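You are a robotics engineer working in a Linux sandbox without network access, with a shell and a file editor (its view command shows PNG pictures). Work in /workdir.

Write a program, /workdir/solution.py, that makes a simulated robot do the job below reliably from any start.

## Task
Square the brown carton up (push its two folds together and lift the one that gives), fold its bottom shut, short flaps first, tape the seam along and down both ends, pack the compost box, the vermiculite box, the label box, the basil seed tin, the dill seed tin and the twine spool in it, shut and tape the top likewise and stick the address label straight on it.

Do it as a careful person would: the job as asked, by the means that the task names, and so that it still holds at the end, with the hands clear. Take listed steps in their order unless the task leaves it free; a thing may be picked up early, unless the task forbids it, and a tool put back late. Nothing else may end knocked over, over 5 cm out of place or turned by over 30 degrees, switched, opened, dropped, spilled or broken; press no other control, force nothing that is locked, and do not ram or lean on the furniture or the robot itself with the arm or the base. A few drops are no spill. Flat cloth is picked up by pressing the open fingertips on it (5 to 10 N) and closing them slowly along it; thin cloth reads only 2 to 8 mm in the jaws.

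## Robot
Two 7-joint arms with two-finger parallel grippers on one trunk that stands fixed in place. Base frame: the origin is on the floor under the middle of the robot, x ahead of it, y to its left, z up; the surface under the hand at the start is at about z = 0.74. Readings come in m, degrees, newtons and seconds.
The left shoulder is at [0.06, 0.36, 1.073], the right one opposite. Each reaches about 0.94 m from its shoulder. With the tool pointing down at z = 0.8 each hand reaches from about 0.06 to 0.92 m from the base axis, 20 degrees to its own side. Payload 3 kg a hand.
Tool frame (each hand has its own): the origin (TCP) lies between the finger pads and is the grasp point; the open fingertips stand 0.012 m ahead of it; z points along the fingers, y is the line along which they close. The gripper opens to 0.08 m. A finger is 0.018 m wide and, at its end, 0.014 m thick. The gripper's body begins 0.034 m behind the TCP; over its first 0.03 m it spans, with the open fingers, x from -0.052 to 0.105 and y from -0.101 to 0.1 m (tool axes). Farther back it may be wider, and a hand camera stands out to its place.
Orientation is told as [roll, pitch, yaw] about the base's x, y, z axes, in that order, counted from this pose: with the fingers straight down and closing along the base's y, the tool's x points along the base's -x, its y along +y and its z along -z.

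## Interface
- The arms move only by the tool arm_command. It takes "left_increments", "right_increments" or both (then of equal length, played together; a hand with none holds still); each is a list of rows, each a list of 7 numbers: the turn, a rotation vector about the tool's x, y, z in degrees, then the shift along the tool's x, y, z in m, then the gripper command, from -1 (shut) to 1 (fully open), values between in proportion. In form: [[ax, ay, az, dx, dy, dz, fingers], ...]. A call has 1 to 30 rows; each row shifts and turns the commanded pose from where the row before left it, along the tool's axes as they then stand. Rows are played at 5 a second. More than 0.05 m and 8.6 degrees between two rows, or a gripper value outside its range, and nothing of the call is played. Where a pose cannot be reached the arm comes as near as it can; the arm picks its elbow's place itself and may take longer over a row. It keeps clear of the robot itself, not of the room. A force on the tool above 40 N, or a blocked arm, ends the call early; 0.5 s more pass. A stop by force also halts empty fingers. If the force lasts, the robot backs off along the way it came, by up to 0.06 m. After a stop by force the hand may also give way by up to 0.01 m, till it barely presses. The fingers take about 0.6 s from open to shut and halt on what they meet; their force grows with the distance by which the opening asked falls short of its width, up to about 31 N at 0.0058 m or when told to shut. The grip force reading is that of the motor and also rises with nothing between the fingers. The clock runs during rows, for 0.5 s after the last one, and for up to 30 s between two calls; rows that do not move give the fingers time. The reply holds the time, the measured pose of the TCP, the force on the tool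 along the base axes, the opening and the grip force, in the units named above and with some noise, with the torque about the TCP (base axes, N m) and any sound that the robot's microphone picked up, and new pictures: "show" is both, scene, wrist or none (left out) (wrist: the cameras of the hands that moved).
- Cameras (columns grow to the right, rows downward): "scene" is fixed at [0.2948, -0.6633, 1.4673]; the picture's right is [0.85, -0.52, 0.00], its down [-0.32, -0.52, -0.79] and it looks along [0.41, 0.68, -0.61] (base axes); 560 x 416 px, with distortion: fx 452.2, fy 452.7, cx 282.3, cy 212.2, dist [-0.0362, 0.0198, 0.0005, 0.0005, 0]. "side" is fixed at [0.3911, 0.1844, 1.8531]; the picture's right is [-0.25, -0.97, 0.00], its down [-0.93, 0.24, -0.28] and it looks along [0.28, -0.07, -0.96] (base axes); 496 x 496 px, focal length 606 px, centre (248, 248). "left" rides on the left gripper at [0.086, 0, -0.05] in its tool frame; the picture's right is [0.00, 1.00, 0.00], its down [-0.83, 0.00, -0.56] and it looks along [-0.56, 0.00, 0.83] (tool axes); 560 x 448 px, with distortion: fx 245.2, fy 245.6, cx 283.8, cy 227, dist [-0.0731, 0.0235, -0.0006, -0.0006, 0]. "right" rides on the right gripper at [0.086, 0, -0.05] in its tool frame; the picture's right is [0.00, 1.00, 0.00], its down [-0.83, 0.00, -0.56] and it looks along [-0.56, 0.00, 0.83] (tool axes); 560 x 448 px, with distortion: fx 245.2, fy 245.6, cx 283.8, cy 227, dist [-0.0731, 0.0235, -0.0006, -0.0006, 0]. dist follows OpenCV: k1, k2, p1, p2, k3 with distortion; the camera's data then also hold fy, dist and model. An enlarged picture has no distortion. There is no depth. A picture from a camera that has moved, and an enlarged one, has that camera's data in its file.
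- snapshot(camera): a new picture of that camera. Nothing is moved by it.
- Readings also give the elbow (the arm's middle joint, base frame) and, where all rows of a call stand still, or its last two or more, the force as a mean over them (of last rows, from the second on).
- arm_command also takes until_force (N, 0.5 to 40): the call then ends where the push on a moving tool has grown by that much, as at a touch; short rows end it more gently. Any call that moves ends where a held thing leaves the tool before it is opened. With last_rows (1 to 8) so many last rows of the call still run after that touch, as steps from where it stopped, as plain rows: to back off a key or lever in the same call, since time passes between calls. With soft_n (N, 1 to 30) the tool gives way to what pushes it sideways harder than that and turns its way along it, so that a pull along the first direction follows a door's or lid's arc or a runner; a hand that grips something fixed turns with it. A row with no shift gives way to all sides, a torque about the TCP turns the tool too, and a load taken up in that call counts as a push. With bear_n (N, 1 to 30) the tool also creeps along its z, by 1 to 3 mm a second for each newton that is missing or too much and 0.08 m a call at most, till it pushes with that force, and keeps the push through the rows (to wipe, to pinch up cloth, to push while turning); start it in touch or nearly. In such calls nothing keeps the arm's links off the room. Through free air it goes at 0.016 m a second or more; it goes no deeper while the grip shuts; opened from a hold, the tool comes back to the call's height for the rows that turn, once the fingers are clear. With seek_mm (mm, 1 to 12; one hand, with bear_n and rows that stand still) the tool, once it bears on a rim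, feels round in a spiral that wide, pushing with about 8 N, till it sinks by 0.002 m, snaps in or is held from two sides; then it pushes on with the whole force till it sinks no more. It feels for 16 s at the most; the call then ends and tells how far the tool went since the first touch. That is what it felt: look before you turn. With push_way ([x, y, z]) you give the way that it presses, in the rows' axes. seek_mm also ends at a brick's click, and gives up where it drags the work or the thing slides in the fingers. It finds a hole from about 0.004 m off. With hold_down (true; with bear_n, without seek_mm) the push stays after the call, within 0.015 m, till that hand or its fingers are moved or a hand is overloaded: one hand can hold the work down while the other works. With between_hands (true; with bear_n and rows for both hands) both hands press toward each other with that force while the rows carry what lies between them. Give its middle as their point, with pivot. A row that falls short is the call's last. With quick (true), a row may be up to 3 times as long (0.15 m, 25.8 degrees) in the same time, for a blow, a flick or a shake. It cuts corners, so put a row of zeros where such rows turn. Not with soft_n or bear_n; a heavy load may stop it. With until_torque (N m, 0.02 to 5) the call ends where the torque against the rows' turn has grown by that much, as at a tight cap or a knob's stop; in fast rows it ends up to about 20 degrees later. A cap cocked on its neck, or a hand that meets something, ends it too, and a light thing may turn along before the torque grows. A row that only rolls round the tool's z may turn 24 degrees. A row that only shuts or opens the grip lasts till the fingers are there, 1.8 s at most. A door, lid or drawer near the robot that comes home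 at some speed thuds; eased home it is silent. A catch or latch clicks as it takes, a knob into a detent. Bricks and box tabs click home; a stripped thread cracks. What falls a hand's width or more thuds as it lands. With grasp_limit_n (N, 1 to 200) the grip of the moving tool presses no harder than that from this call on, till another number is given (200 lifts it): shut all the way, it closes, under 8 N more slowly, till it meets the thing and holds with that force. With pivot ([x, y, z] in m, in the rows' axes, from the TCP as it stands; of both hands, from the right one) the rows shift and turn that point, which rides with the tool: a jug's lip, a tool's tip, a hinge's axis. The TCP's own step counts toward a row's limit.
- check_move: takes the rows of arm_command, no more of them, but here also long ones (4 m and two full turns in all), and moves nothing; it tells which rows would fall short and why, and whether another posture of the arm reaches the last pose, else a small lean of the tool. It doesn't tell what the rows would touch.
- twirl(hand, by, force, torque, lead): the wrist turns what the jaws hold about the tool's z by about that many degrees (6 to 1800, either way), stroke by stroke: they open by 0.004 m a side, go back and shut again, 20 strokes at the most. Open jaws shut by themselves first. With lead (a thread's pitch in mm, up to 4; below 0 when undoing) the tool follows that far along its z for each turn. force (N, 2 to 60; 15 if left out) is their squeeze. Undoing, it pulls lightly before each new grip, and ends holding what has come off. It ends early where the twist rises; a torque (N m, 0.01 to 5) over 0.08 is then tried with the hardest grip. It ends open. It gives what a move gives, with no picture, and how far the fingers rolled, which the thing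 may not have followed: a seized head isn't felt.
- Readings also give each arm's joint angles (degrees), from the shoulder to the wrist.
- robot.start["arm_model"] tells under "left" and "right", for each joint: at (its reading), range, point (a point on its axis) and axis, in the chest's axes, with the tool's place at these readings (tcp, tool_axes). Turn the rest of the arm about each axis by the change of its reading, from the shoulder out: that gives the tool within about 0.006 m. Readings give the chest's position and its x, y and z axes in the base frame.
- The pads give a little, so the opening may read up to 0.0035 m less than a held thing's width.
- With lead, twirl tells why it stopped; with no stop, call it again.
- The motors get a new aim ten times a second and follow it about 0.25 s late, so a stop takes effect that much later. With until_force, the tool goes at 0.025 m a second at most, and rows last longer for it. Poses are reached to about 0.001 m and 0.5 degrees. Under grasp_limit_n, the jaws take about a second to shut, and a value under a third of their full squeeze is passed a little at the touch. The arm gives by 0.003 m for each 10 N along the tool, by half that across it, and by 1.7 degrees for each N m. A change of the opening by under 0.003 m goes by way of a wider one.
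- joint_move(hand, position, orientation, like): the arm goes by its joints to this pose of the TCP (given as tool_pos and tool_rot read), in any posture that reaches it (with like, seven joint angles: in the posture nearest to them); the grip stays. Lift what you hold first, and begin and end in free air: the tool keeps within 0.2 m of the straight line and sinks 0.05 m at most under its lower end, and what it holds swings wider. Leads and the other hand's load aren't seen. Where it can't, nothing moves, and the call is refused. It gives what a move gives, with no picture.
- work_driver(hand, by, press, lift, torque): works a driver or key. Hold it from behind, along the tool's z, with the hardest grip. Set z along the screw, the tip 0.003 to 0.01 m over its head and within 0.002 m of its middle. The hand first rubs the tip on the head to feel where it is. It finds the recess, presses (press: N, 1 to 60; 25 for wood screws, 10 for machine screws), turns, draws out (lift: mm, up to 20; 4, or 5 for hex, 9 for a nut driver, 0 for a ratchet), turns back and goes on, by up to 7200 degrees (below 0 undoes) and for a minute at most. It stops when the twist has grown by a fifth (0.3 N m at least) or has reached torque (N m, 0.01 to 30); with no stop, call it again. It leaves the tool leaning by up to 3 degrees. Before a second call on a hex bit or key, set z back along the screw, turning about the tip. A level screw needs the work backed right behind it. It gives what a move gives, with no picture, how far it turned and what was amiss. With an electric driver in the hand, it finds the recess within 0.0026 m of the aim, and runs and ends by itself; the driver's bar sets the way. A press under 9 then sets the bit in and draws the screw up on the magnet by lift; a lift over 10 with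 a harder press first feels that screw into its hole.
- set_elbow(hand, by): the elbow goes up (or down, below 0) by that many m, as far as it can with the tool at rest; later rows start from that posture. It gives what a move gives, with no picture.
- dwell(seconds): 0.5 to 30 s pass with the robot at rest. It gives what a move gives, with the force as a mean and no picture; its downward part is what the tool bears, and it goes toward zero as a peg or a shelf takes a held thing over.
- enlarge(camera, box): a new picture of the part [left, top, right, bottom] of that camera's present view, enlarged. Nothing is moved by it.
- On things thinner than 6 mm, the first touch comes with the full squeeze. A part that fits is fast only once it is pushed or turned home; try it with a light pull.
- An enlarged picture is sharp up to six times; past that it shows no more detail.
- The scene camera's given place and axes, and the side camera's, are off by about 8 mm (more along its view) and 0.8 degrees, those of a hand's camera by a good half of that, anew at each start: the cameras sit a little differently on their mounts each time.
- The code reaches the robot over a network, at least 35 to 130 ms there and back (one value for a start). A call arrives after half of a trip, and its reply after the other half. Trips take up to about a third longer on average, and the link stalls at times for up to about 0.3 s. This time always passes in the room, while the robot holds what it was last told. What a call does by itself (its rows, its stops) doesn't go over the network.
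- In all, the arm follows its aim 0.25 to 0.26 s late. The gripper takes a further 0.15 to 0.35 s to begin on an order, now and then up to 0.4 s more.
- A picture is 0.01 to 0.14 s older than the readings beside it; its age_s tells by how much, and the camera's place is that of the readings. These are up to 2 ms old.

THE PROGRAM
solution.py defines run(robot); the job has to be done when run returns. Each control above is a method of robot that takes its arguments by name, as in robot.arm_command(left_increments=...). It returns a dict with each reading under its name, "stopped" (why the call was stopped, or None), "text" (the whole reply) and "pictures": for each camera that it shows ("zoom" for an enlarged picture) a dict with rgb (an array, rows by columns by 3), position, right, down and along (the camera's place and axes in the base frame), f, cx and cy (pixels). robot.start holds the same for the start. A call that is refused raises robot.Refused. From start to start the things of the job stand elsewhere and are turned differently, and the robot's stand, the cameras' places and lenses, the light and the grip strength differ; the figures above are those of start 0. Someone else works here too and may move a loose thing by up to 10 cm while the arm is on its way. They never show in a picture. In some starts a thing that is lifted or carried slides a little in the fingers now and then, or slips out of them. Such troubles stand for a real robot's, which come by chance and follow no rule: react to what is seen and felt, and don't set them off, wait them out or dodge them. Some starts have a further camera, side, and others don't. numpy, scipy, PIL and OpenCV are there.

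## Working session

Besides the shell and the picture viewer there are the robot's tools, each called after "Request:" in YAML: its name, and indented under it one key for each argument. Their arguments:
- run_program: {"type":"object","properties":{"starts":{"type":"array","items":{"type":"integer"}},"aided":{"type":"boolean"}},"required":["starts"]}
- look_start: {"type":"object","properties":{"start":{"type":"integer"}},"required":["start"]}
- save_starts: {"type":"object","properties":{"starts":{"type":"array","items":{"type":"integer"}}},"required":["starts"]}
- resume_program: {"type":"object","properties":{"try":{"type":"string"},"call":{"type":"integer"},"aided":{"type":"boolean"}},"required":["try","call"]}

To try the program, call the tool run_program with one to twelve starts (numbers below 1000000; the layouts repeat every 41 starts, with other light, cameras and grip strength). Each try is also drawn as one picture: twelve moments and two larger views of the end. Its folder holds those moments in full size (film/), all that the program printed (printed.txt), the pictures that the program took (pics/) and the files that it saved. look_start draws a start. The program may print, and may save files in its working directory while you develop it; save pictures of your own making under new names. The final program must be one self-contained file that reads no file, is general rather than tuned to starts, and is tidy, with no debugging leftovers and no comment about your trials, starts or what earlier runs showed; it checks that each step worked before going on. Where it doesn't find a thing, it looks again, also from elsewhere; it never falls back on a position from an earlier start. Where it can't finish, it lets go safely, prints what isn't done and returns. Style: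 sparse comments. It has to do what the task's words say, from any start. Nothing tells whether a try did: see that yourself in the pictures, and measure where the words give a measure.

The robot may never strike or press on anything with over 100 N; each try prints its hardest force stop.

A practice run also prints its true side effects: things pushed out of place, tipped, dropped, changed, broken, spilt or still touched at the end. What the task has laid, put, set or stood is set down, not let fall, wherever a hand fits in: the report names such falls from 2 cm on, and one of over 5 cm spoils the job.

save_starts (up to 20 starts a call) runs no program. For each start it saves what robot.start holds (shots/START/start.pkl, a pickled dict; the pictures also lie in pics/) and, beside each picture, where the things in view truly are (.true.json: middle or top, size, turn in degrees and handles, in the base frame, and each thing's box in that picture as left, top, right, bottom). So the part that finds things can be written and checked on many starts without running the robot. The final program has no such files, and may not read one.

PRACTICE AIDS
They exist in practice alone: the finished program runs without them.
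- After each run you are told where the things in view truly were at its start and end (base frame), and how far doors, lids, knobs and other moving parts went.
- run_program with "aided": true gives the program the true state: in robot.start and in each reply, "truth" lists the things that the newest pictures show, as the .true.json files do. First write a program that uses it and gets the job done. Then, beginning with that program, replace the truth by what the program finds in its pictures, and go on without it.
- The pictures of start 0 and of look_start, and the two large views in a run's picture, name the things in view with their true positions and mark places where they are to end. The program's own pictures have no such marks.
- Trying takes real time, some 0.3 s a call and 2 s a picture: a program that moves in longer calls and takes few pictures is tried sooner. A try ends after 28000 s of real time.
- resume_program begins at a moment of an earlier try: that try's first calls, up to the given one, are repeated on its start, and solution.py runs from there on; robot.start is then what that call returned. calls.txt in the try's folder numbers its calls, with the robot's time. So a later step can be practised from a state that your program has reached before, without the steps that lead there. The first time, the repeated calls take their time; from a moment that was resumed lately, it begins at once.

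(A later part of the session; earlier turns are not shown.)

```bash
cd /workdir; grep -n "leaflet\|>>>\|=====\|coloured\|shows" runs/053_start124/log.txt | cut -c1-200; grep -h "tape shows\|coloured" runs/053_start1{18,28,41}/log.txt; grep -B3 -A2 "passed its limit" runs/053_start141/log.txt | cut -c1-230
```

```text
1:===== 0 find the things call 0
21:    find leaflet True [0.3933, 0.0815, 92.0492] [0.97, 0.83] err(mm,deg) [1.3, 0.5] 0.0 tilt 0 age 0 
36:      leaflet [0.393, 0.082, 92.049] err(mm,deg) [1.3, 0.5] 0.0 tilt 0 age 3  
43:===== 1 square the carton call 19
60:    follow leaflet True [0.393, 0.0812, 92.1936] [0.97, 0.83] err(mm,deg) [1.0, 0.2] 0.2 tilt 0 age 0 
61:    find leaflet True [0.393, 0.0812, 92.1847] [0.97, 0.83] err(mm,deg) [1.0, 0.2] 0.2 tilt 0 age 0 
91:    follow leaflet True [0.9348, 0.1736, 92.4792] [0.84, 0.47] err(mm,deg) [2.8, 0.6] 0.5 tilt 0 age 15 
92:    find leaflet True [0.9333, 0.1735, 272.5011] [0.77, 0.48] err(mm,deg) [1.3, 0.5] 0.5 tilt 0 age 15 
177:  >>> Trouble: the tape gun slipped out of the fingers.
180:  >>> Trouble: stopped in row 1 (right hand): the held thing left the tool.
301:===== 2 stand it on end call 226
315:===== 3 shut and tape its bottom call 237
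442:    tape shows True [0.49000000953674316, 0.49000000953674316, 0.46000000834465027, 0.4000000059604645, 0.38999998569488525, 0.36000001430511475, 0.3700000047683716, 0.46000000834465027, 0.4699999
444:===== 4 turn it over call 338
470:===== 5 pack the goods call 360
581:===== 6 shut and tape its top call 453
705:    tape shows True [0.46000000834465027, 0.4699999988079071, 0.4300000071525574, 0.4099999964237213, 0.38999998569488525, 0.3700000047683716, 0.38999998569488525, 0.3100000023841858, 0.4099999964
707:===== 7 stick the label on call 553
735:    coloured 0.0
783:    coloured 0.8522
785:===== 8 put things back call 621
829:  >>> Trouble: the leaflet is not back in its place.
840:  >>> Trouble: the leaflet is not back in its place.
851:  >>> Trouble: the leaflet is not back in its place.
854:<run_path>.Failed: the leaflet is not back in its place
870:  >>> FAILED put things back RuntimeError('too many troubles')
    tape shows True [0.38999998569488525, 0.3799999952316284, 0.4000000059604645, 0.41999998688697815, 0.46000000834465027, 0.49000000953674316, 0.47999998927116394, 0.47999998927116394, 0.4699999988079071, 0.49000000953674316, 0.4699999988079071]
    tape shows True [0.41999998688697815, 0.38999998569488525, 0.4000000059604645, 0.41999998688697815, 0.46000000834465027, 0.4699999988079071, 0.47999998927116394, 0.4099999964237213, 0.38999998569488525, 0.4099999964237213, 0.38999998569488525]
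    coloured 0.0
    coloured 0.8176
    tape shows True [0.36000001430511475, 0.36000001430511475, 0.38999998569488525, 0.4099999964237213, 0.4300000071525574, 0.44999998807907104, 0.46000000834465027, 0.5299999713897705, 0.47999998927116394, 0.5600000023841858, 0.5199999809265137]
    tape shows True [0.4399999976158142, 0.3700000047683716, 0.4099999964237213, 0.4099999964237213, 0.4300000071525574, 0.4399999976158142, 0.4699999988079071, 0.49000000953674316, 0.44999998807907104, 0.47999998927116394, 0.46000000834465027]
    coloured 0.0
    coloured 0.8056
    tape shows True [0.4300000071525574, 0.4300000071525574, 0.4300000071525574, 0.44999998807907104, 0.46000000834465027, 0.49000000953674316, 0.4699999988079071, 0.5299999713897705, 0.49000000953674316, 0.5099999904632568, 0.47999998927116394]
    tape shows True [0.4699999988079071, 0.4300000071525574, 0.4399999976158142, 0.44999998807907104, 0.47999998927116394, 0.47999998927116394, 0.47999998927116394, 0.46000000834465027, 0.4399999976158142, 0.44999998807907104, 0.44999998807907104]
    coloured 0.0051
    coloured 0.8415
61 90.6 attempt:2010>square_up:1571>feel_folds:1525>travel:426 |l [0.416,0.153,0.798] F[0.0,-0.3,-0.1] g0.040 q[-17,24,52,151,71,-5,-26] |r [0.524,-0.215,0.783] F[0.4,0.2,0.6] g0.060 q[7,24,10,138,13,18,-103]
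62 92.0 attempt:2010>square_up:1571>feel_folds:1527 |l [0.417,0.151,0.767] F[0.4,-1.2,-0.4] g0.040 q[-23,38,56,149,68,-16,-30] |r [0.524,-0.215,0.762] F[-0.2,-1.0,0.1] g0.060 q[8,27,9,137,15,16,-105]
63 93.6 attempt:2010>square_up:1571>feel_folds:1529>touch:357 |r [0.524,-0.215,0.754] F[-0.1,0.5,0.3] g0.060 q[8,29,9,137,15,15,-105] 
      ! ['stopped in row 6 (right hand): the force on the tool passed its limit at 40 N (the readings are from after the stop); the commanded pose is now the measured one']
64 95.0 attempt:2010>square_up:1571>feel_folds:1529>touch:357 |l [0.417,0.151,0.763] F[-0.9,0.0,1.8] g0.040 q[-23,39,56,148,67,-17,-30] 
      ! ["stopped in row 4 (left hand): the force on the tool changed by as much as was asked; the commanded pose now lies on the row's line, as far along as the tool got"]
```

View /workdir/runs/053_start124/film.png

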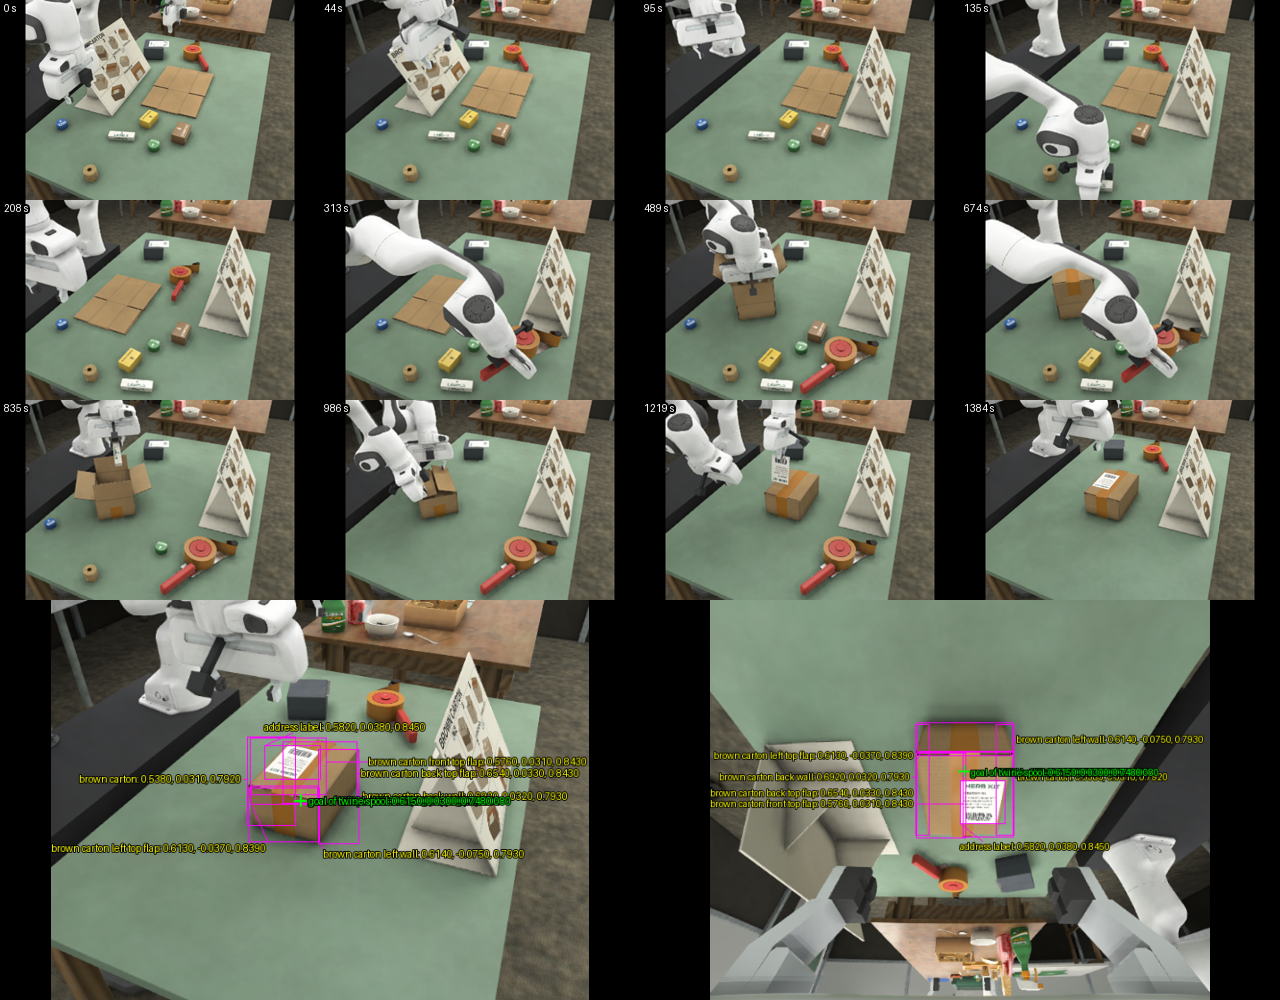

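```bash
cd /workdir; wc src/*.py
```

```text
    74    176   1423 src/a_geom.py
   380   2258  17547 src/b_arm.py
   346   1957  15674 src/c_see.py
   129    890   6891 src/d_things.py
   135   1083   7314 src/e_plan.py
   964   5813  49507 src/f_job.py
    97    786   6260 src/z_dev.py
  2125  12963 104616 total
```

```bash
cd /workdir; cat src/b_arm.py
```

```text
# ---------------------------------------------------------------- the arms

DOWN = np.diag([-1.0, 1.0, -1.0])
CHEST = vec(0, 0, 1.073)
SHOULDER = {h: vec(0.06, 0.36 * SIDE[h], 1.073) for h in HANDS}
JOINT_MIN = vec(-164, -99, -164, 6, -164, -33, -209)
JOINT_MAX = vec(164, 99, 164, 174, 164, 179, 119)
CAMERA = vec(0.086, 0, -0.05)
CAMERA_AXES = vec((0, -0.827, -0.5623), (1, 0, 0), (0, -0.5623, 0.827))
TIP = 0.012
OPEN, SHUT = 0.08, 0.0


def leaning(out, angle):
    """Fingers down, the hand leaning toward out, its camera on that side."""
    return frame(-Z * cos(angle) - out * sin(angle), out)


def home(hand, outward=10, reach=0.55):
    """At the usual reach, the upper arm can stand upright there and turn freely."""
    return level(SHOULDER[hand] + reach * heading(outward * SIDE[hand]), 1.08), leaning(SIDE[hand] * Y, 0)


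def inner_tip_at(point, R, gap=None):
    return point - R @ vec(-0.009, 0, TIP), R, gap


def outer_tip_at(point, R, gap=None):
    return point - R @ vec(0.009, 0, TIP), R, gap


def shifted(pose, by):
    return (pose[0] + by, *pose[1:])


def looking(eye, target, right):
    along = unit(target - eye)
    right = unit(right - along * (right @ along))
    u, _, v = np.linalg.svd(np.column_stack([right, np.cross(along, right), along]) @ CAMERA_AXES.T)
    return eye - u @ v @ CAMERA, u @ v


def margins(q):
    margin = np.minimum(q - JOINT_MIN, JOINT_MAX - q)
    margin[:, 3] = np.minimum(margin[:, 3] * 1.5, q[:, 3] - 35)
    return margin.min(1)


def twisted(q):
    return (q[:, 2] / 60) ** 2 + (q[:, 4] / 60) ** 2


def elbow_out(q):
    return twisted(q) + np.maximum(0, 40 + q[:, 1] * np.sin(np.radians(q[:, 0])))


def wrist_over(q):
    return ((q[:, 4] + 120) / 8) ** 2


def postures(hand, p, R):
    """Joint angles that reach a pose, one set for each step of the last joint, with their margins to the limits."""
    m = -SIDE[hand]
    q7 = np.arange(-205, 118, 3.0)
    c, s = np.cos(np.radians(m * q7))[:, None], np.sin(np.radians(m * q7))[:, None]
    x, y, z = R.T
    axis6, offset6 = s * x + c * y, s * y - c * x
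    wrist = p - 0.207 * z - 0.088 * offset6 - SHOULDER[hand]
    d, e = np.linalg.norm(wrist, axis=-1), unit(wrist)
    upper, fore = math.hypot(0.316, 0.0825), math.hypot(0.384, 0.0825)
    found = []
    with np.errstate(invalid='ignore'):
        at_wrist = np.arccos((fore ** 2 + d * d - upper ** 2) / (2 * fore * d)) + math.atan(0.0825 / 0.384)
        at_shoulder = np.arccos((upper ** 2 + d * d - fore ** 2) / (2 * upper * d)) + math.atan(0.0825 / 0.316)
        ez, ex = e @ z, (e * offset6).sum(-1)
        for branch in (1, -1):
            bend = (np.arctan2(ex, ez) + branch * np.arccos(np.cos(at_wrist) / np.hypot(ez, ex)))[:, None]
            axis5 = np.cos(bend) * z + np.sin(bend) * offset6
            up = -unit(axis5 - e * (axis5 * e).sum(-1, keepdims=True))
            axis3 = np.cos(at_shoulder)[:, None] * e + np.sin(at_shoulder)[:, None] * up
            axis4 = np.cross(up, e)
            q1, q2 = np.degrees(np.arctan2(axis3[:, 1], axis3[:, 0])), np.degrees(np.arccos(axis3[:, 2]))
            q3, q6 = angle_about(unit(np.cross(Z, axis3)), axis4, axis3), angle_about(axis5, z, axis6)
            rest = [angle_about(axis3, axis5, axis4), m * angle_about(axis4, axis6, axis5), (q6 + 90) % 360 - 90, q7]
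            found += [np.stack([m * q1, q2, m * q3, *rest], -1),
                      np.stack([m * (q1 % 360 - 180), -q2, m * (q3 % 360 - 180), *rest], -1)]
    q = np.vstack(found)
    q = q[margins(q) > 0]
    return q, margins(q)


def natural(hand, p, R):
    """The least twisted posture at a pose, and its margin."""
    q, margin = postures(hand, p, R)
    if not len(q):
        return None, -1
    i = np.argmin((20 / (margin + 2)) ** 2 + twisted(q))
    return q[i], margin[i]


def between(poses, step=0.03, sweep=6):
    out = [poses[0][:2]]
    for (p, R, *_), (q, Q, *_) in zip(poses, poses[1:]):
        spin = Rotation.from_matrix(Q @ R.T).as_rotvec()
        n = max(1, math.ceil(max(dist(p, q) / step, math.degrees(dist(spin)) / sweep) - 1e-6))
        out += [(p + (q - p) * t, Rotation.from_rotvec(spin * t).as_matrix() @ R) for t in np.arange(1, n + 1) / n]
    return out


def kinematics(model, q):
    """The tool's places, axes and Jacobians at many postures."""
    R, t, points, axes = np.tile(np.eye(3), (len(q), 1, 1)), CHEST, [], []
    for angle, at, point, axis in zip(q.T, model['at'], np.array(model['point']), unit(model['axis'])):
        points.append(R @ point + t)
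        axes.append(R @ axis)
        R = R @ Rotation.from_rotvec(np.outer(np.radians(angle - at), axis)).as_matrix()
        t = points[-1] - R @ point
    tcp = R @ model['tcp'] + t
    return tcp, R @ np.transpose(model['tool_axes']), np.dstack([np.cross(axes, tcp - points), axes]).transpose(1, 2, 0)


def followed(model, q, poses):
    """The arm follows poses with the least joint motion: where that takes these postures, and their least margins."""
    least = np.full(len(q), 90.0)
    for p, R, *_ in poses:
        for _ in range(2):
            tcp, axes, jacobian = kinematics(model, q)
            miss = np.c_[p - tcp, Rotation.from_matrix(R @ axes.transpose(0, 2, 1)).as_rotvec()]
            q = q + np.degrees(np.linalg.pinv(jacobian) @ miss[..., None])[..., 0]
        least = np.minimum(least, margins(q))
    return q, least


def route(model, hand, start, approach, work, bias):
    """The cost and the chain of postures to one that gets through the work; the bias adds to the last posture's cost."""
    q, cost, history = np.array([start], float), np.zeros(1), []
    for p, R in approach:
        before, (q, margin) = q, postures(hand, p, R)
        if not len(q):
            return np.inf, None
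        jump = np.abs(q[:, None] - before).max(-1)
        total = cost + (jump / 15) ** 2 + (jump / 25) ** 6
        cost = total.min(1) + 0.3 * (20 / (margin + 2)) ** 2
        history.append((q, total.argmin(1)))
    kept = np.where(np.abs(q[:, None] - q).max(-1) < 10, followed(model, q, work)[1], np.inf).min(1)
    cost += 4 * (20 / (np.maximum(kept, 0) + 2)) ** 2 - np.minimum(kept, 0) + 5 * bias(q)
    i, chain = cost.argmin(), []
    for q, back in history[::-1]:
        chain.insert(0, q[i])
        i = back[i]
    return cost.min(), chain


def swing(start, goal, turns=0):
    """Poses on a straight way to the goal, and how far they twist about the fingers."""
    (p0, R0), (p, R) = start[:2], goal[:2]
    axis = np.cross(R0[:, 2], R[:, 2])
    tip = math.degrees(math.atan2(dist(axis), R0[:, 2] @ R[:, 2]))
    twist = angle_about(turn(axis, tip) @ R0[:, 0], R[:, 0], R[:, 2]) + 360 * turns
    n = max(1, math.ceil(max(dist(p, p0) / 0.045, math.hypot(twist, tip) / 7.9)))
    way = [(p0 + (p - p0) * t, turn(axis, tip * t) @ R0 @ turn(Z, twist * t)) for t in np.arange(1, n + 1) / n]
    way[0] += tuple(goal[2:])
    return way, twist


def windings(hand, q, way):
    """The way with the shortest twists and, if that nears the last joint's end, with a turn more on its highest leg."""
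    legs = list(zip(way, way[1:]))
    twists = [swing(*leg)[1] for leg in legs]
    sweep = wrap(bearing(way[-1][0] - SHOULDER[hand]) - bearing(way[0][0] - SHOULDER[hand]))
    roll = q[6] + q[4] * cos(q[5]) - SIDE[hand] * (sweep + sum(twists)) + 45
    free = max(range(len(legs)), key=lambda i: (abs(twists[i]) > 25, min(p[0][2] for p in legs[i])))
    return [[pose for i, leg in enumerate(legs) for pose in swing(*leg, turns * (i == free))[0]]
            for turns in [0] + [np.sign(roll) * SIDE[hand]] * int(abs(roll) > 145)]


class Arms:
    """Moves the hands through poses (place, axes and, if it is to change, the opening) in the base frame."""

    def __init__(self, robot):
        self.robot, self.last, self.models = robot, robot.start, robot.start['arm_model']
        self.mount = {h: np.zeros(9) for h in HANDS}
        self.opening = {h: OPEN for h in HANDS}
        self.aim, self.bearing = {}, {}
        self.heard = ''
        for hand in HANDS:
            self.resync(hand)

    def place(self, hand):
        return vec(*self.last[hand + '_tool_pos']) - self.mount[hand][6:]

    def axes(self, hand):
        return Rotation.from_euler('xyz', self.last[hand + '_tool_rot'], degrees=True).as_matrix() @ DOWN

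    def force(self, hand):
        return vec(*self.last[hand + '_contact_force'])

    def gap(self, hand):
        return self.last[hand + '_finger_gap']

    def joints(self, hand):
        return vec(*self.last[hand + '_joint angles'])

    def resync(self, hand):
        R = self.axes(hand)
        push = R.T @ self.force(hand)
        give = R @ (push * (0.00015, 0.00015, 0.0003)) if dist(push) > 2.5 else 0
        self.aim[hand] = (self.place(hand) - give, R)

    def by(self, hand, *shifts):
        return [shifted(self.aim[hand], s) for s in shifts]

    def rows(self, hand, goal, n):
        p, R = self.aim[hand]
        if len(goal) > 2 and goal[2] is not None:
            self.opening[hand] = goal[2]
        spin = Rotation.from_matrix(R.T @ goal[1]).as_rotvec() / n
        out = []
        for _ in range(n):
            out.append([*np.degrees(spin), *(R.T @ (goal[0] - p) / n), min(1, self.opening[hand] / 0.04 - 1)])
            R = R @ Rotation.from_rotvec(spin).as_matrix()
        self.aim[hand] = goal[:2]
        return [[float(x) for x in row] for row in out]

    def go(self, ways, step=0.046, sweep=8.1, hold=0, jolts=1, **options):
        """Plays the hands' lists of poses side by side; tells whether an asked-for touch ended it."""
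        rows, legs = {h: [] for h in ways}, []
        for i in range(max(map(len, ways.values()))):
            goals = {h: way[min(i, len(way) - 1)] for h, way in ways.items()}
            n = max(len(between([self.aim[h], goal], step, sweep)) - 1 for h, goal in goals.items())
            for h, goal in goals.items():
                rows[h] += self.rows(h, goal, n)
            legs += [i] * n
        for h in ways:
            self.bearing.pop(h, None)
            rows[h] += [[0.0] * 6 + rows[h][-1][6:]] * hold
        self.heard, stopped = '', None
        for i in range(0, max(map(len, rows.values())), 30):
            self.last = self.robot.arm_command(**{h + '_increments': r[i:i + 30] for h, r in rows.items()}, **options)
            self.heard += self.last['text']
            stopped = self.last['stopped']
            if stopped:
                break
        for h in ways:
            if stopped or 'bear_n' in options or dist(self.place(h), self.aim[h][0]) > 0.004 + 0.0004 * dist(self.force(h)):
                self.resync(h)
        jolt = bool(stopped) and 'passed its limit' in stopped
        if not stopped or 'as was asked' in stopped or jolt and 'until_force' in options:
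            return bool(stopped)
        if not (jolt and jolts):
            raise Failed(stopped.split(';')[0])
        for h, force in list(self.bearing.items()):
            self.resync(h)
            self.bear_down(h, force)
        row = re.search(r'row (\d+)', stopped)
        leg = legs[min(i + (int(row[1]) if row else 30), len(legs)) - 1]
        return self.go({h: way[min(leg, len(way) - 1):] for h, way in ways.items()}, step, sweep, hold, jolts - 1, **options)

    def move(self, hand, *poses, **options):
        return self.go({hand: list(poses)}, **options)

    def shift(self, hand, *shifts, **options):
        return self.go({hand: self.by(hand, *shifts)}, **options)

    def grip(self, hand, opening, hold=4):
        self.move(hand, (*self.aim[hand], opening), hold=hold)

    def press(self, hand, pose, force, hold, **options):
        """Goes to the pose while bearing straight down with the force."""
        self.move(hand, pose, hold=hold, bear_n=force, push_way=(self.aim[hand][1].T @ -Z).tolist(), **options)

    def bear_down(self, hand, force):
        """Leaves the hand pushing down until it is moved again."""
        self.press(hand, self.aim[hand], force, 8, hold_down=True)
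        self.bearing[hand] = force

    def touch(self, hand, pose, way, force, step=0.003):
        """Feels along the way for what is expected at the pose; tells how far beyond it that lay (inf: nowhere)."""
        beyond = -np.inf
        for _ in range(4):
            if not self.move(hand, shifted(pose, way), step=step, until_force=force):
                return np.inf
            before, beyond = beyond, (self.place(hand) - pose[0]) @ unit(way)
            if beyond > -0.004 or beyond - before < 0.0015:
                break
        return beyond

    def wait(self, seconds):
        self.last = self.robot.dwell(seconds=seconds)

    def arrived(self, hand, pose, slack=0.008):
        return (dist(self.place(hand), pose[0]) < slack
                and Rotation.from_matrix(self.axes(hand).T @ pose[1]).magnitude() < 7.5 * slack)

    def steer(self, hand, way, work=(), bias=twisted):
        """Follows the way by short joint moves, ending in a posture that suits the work."""
        model, start, reached, routes = self.models[hand], self.aim[hand], 0, []
        for winding in windings(hand, self.joints(hand), [start] + way):
            approach = [start] * 5 + between([start] + winding) + [way[-1][:2]] * 3
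            routes.append((*route(model, hand, self.joints(hand), approach, between(way[-1:] + list(work)), bias), approach))
        _, chain, approach = min(routes, key=lambda r: r[0])
        if not chain:
            raise Failed(f'the {hand} arm cannot reach there')
        for k, pose in enumerate(approach):
            if k + 1 < len(approach):
                straight = kinematics(model, np.linspace(self.joints(hand), chain[k + 1], 5))[0]
                aside = np.linalg.norm(straight[:, None] - [a[0] for a in approach[reached:k + 2]], axis=-1).min(1).max()
                if aside < 0.03 and np.abs(chain[k + 1] - self.joints(hand)).max() < 55:
                    continue
            if self.joint_move(hand, pose, chain[k]):
                reached = k
        if not self.arrived(hand, way[-1]):
            self.move(hand, *approach[reached:], hold=1)
        if not self.arrived(hand, way[-1]):
            raise Failed(f'the {hand} arm did not get into its posture')
        self.aim[hand] = way[-1][:2]

    def fly(self, ways, work=None, hold=0):
        """Moves through free air; by the joints where the arm would meet a limit on the way or in the work after it."""
        work, easy = work or {}, {}
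        for h, way in ways.items():
            for winding in windings(h, self.joints(h), [self.aim[h]] + way):
                q, least = followed(self.models[h], self.joints(h)[None], winding)
                later = followed(self.models[h], q, between(way[-1:] + work.get(h, [])))[1]
                if least[0] > 1 and later[0] > (7 if h in work else 4):
                    easy.setdefault(h, winding)
        if easy:
            self.go(easy, hold=hold)
        for h in sorted(ways, key=lambda h: h in easy):
            if h not in easy:
                self.steer(h, ways[h], work.get(h, ()))
            elif not self.arrived(h, ways[h][-1]):
                self.steer(h, ways[h][-1:], work.get(h, ()))
            if ways[h][-1][2:] not in ((), (None,), (self.opening[h],)):
                self.grip(h, ways[h][-1][2], 2)

    def travel(self, goals, height, work=None, hold=0):
        """Flies to the goals, crossing the table at the given height."""
        def aloft(hand, p, R):
            out = level(p - SHOULDER[hand], 0)
            least, most = 0.36 + max(0, 0.2 * R[:, 2] @ unit(out)), np.interp(height, (0.92, 1), (0.74, 0.64))
            return p if p[2] >= height else level(SHOULDER[hand] + unit(out) * np.clip(dist(out), least, most), height)

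        ways = {}
        for h, goal in goals.items():
            p, R = self.aim[h]
            lift = next((up for up in (0.06, 0.03) if natural(h, p + up * Z, R)[1] > 5), 0)
            ways[h] = [(p + min(lift, height - p[2]) * Z, R), (aloft(h, p, R), R)] if p[2] < height - 0.01 else []
            ways[h] += [(aloft(h, *goal[:2]), *goal[1:]), goal] if goal[0][2] < height else [goal]
        self.fly(ways, work, hold)

    def joint_move(self, hand, pose, posture):
        self.bearing.pop(hand, None)
        angles = Rotation.from_matrix(pose[1] @ DOWN.T).as_euler('xyz', degrees=True)
        try:
            self.last = self.robot.joint_move(hand=hand, position=(pose[0] + self.mount[hand][6:]).tolist(),
                                              orientation=angles.tolist(), like=posture.tolist())
        except self.robot.Refused:
            return False
        self.resync(hand)
        if self.last['stopped']:
            raise Failed(self.last['stopped'].split(';')[0])
        return True

    def unwind(self, hand, outward):
        """Straightens an arm that is at home."""
        pose, posture = home(hand, outward), vec(-outward, 0, 0, 117, 0, 63, -90 - outward)
        if abs(self.joints(hand)[1]) > 25:
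            self.last = self.robot.set_elbow(hand=hand, by=0.4)
            self.resync(hand)
        if np.abs(self.joints(hand) - posture).max() > 12:
            self.joint_move(hand, shifted(pose, 0.04 * Z), posture)

    def untwist(self, hand):
        """An arm's posture drifts as it works; tells whether it could be set right on the spot."""
        q, posture = self.joints(hand), natural(hand, *self.aim[hand])[0]
        off = np.inf if posture is None else np.abs(q - posture).max()
        return off < 12 or off < 75 and self.joint_move(hand, self.aim[hand], posture)
```

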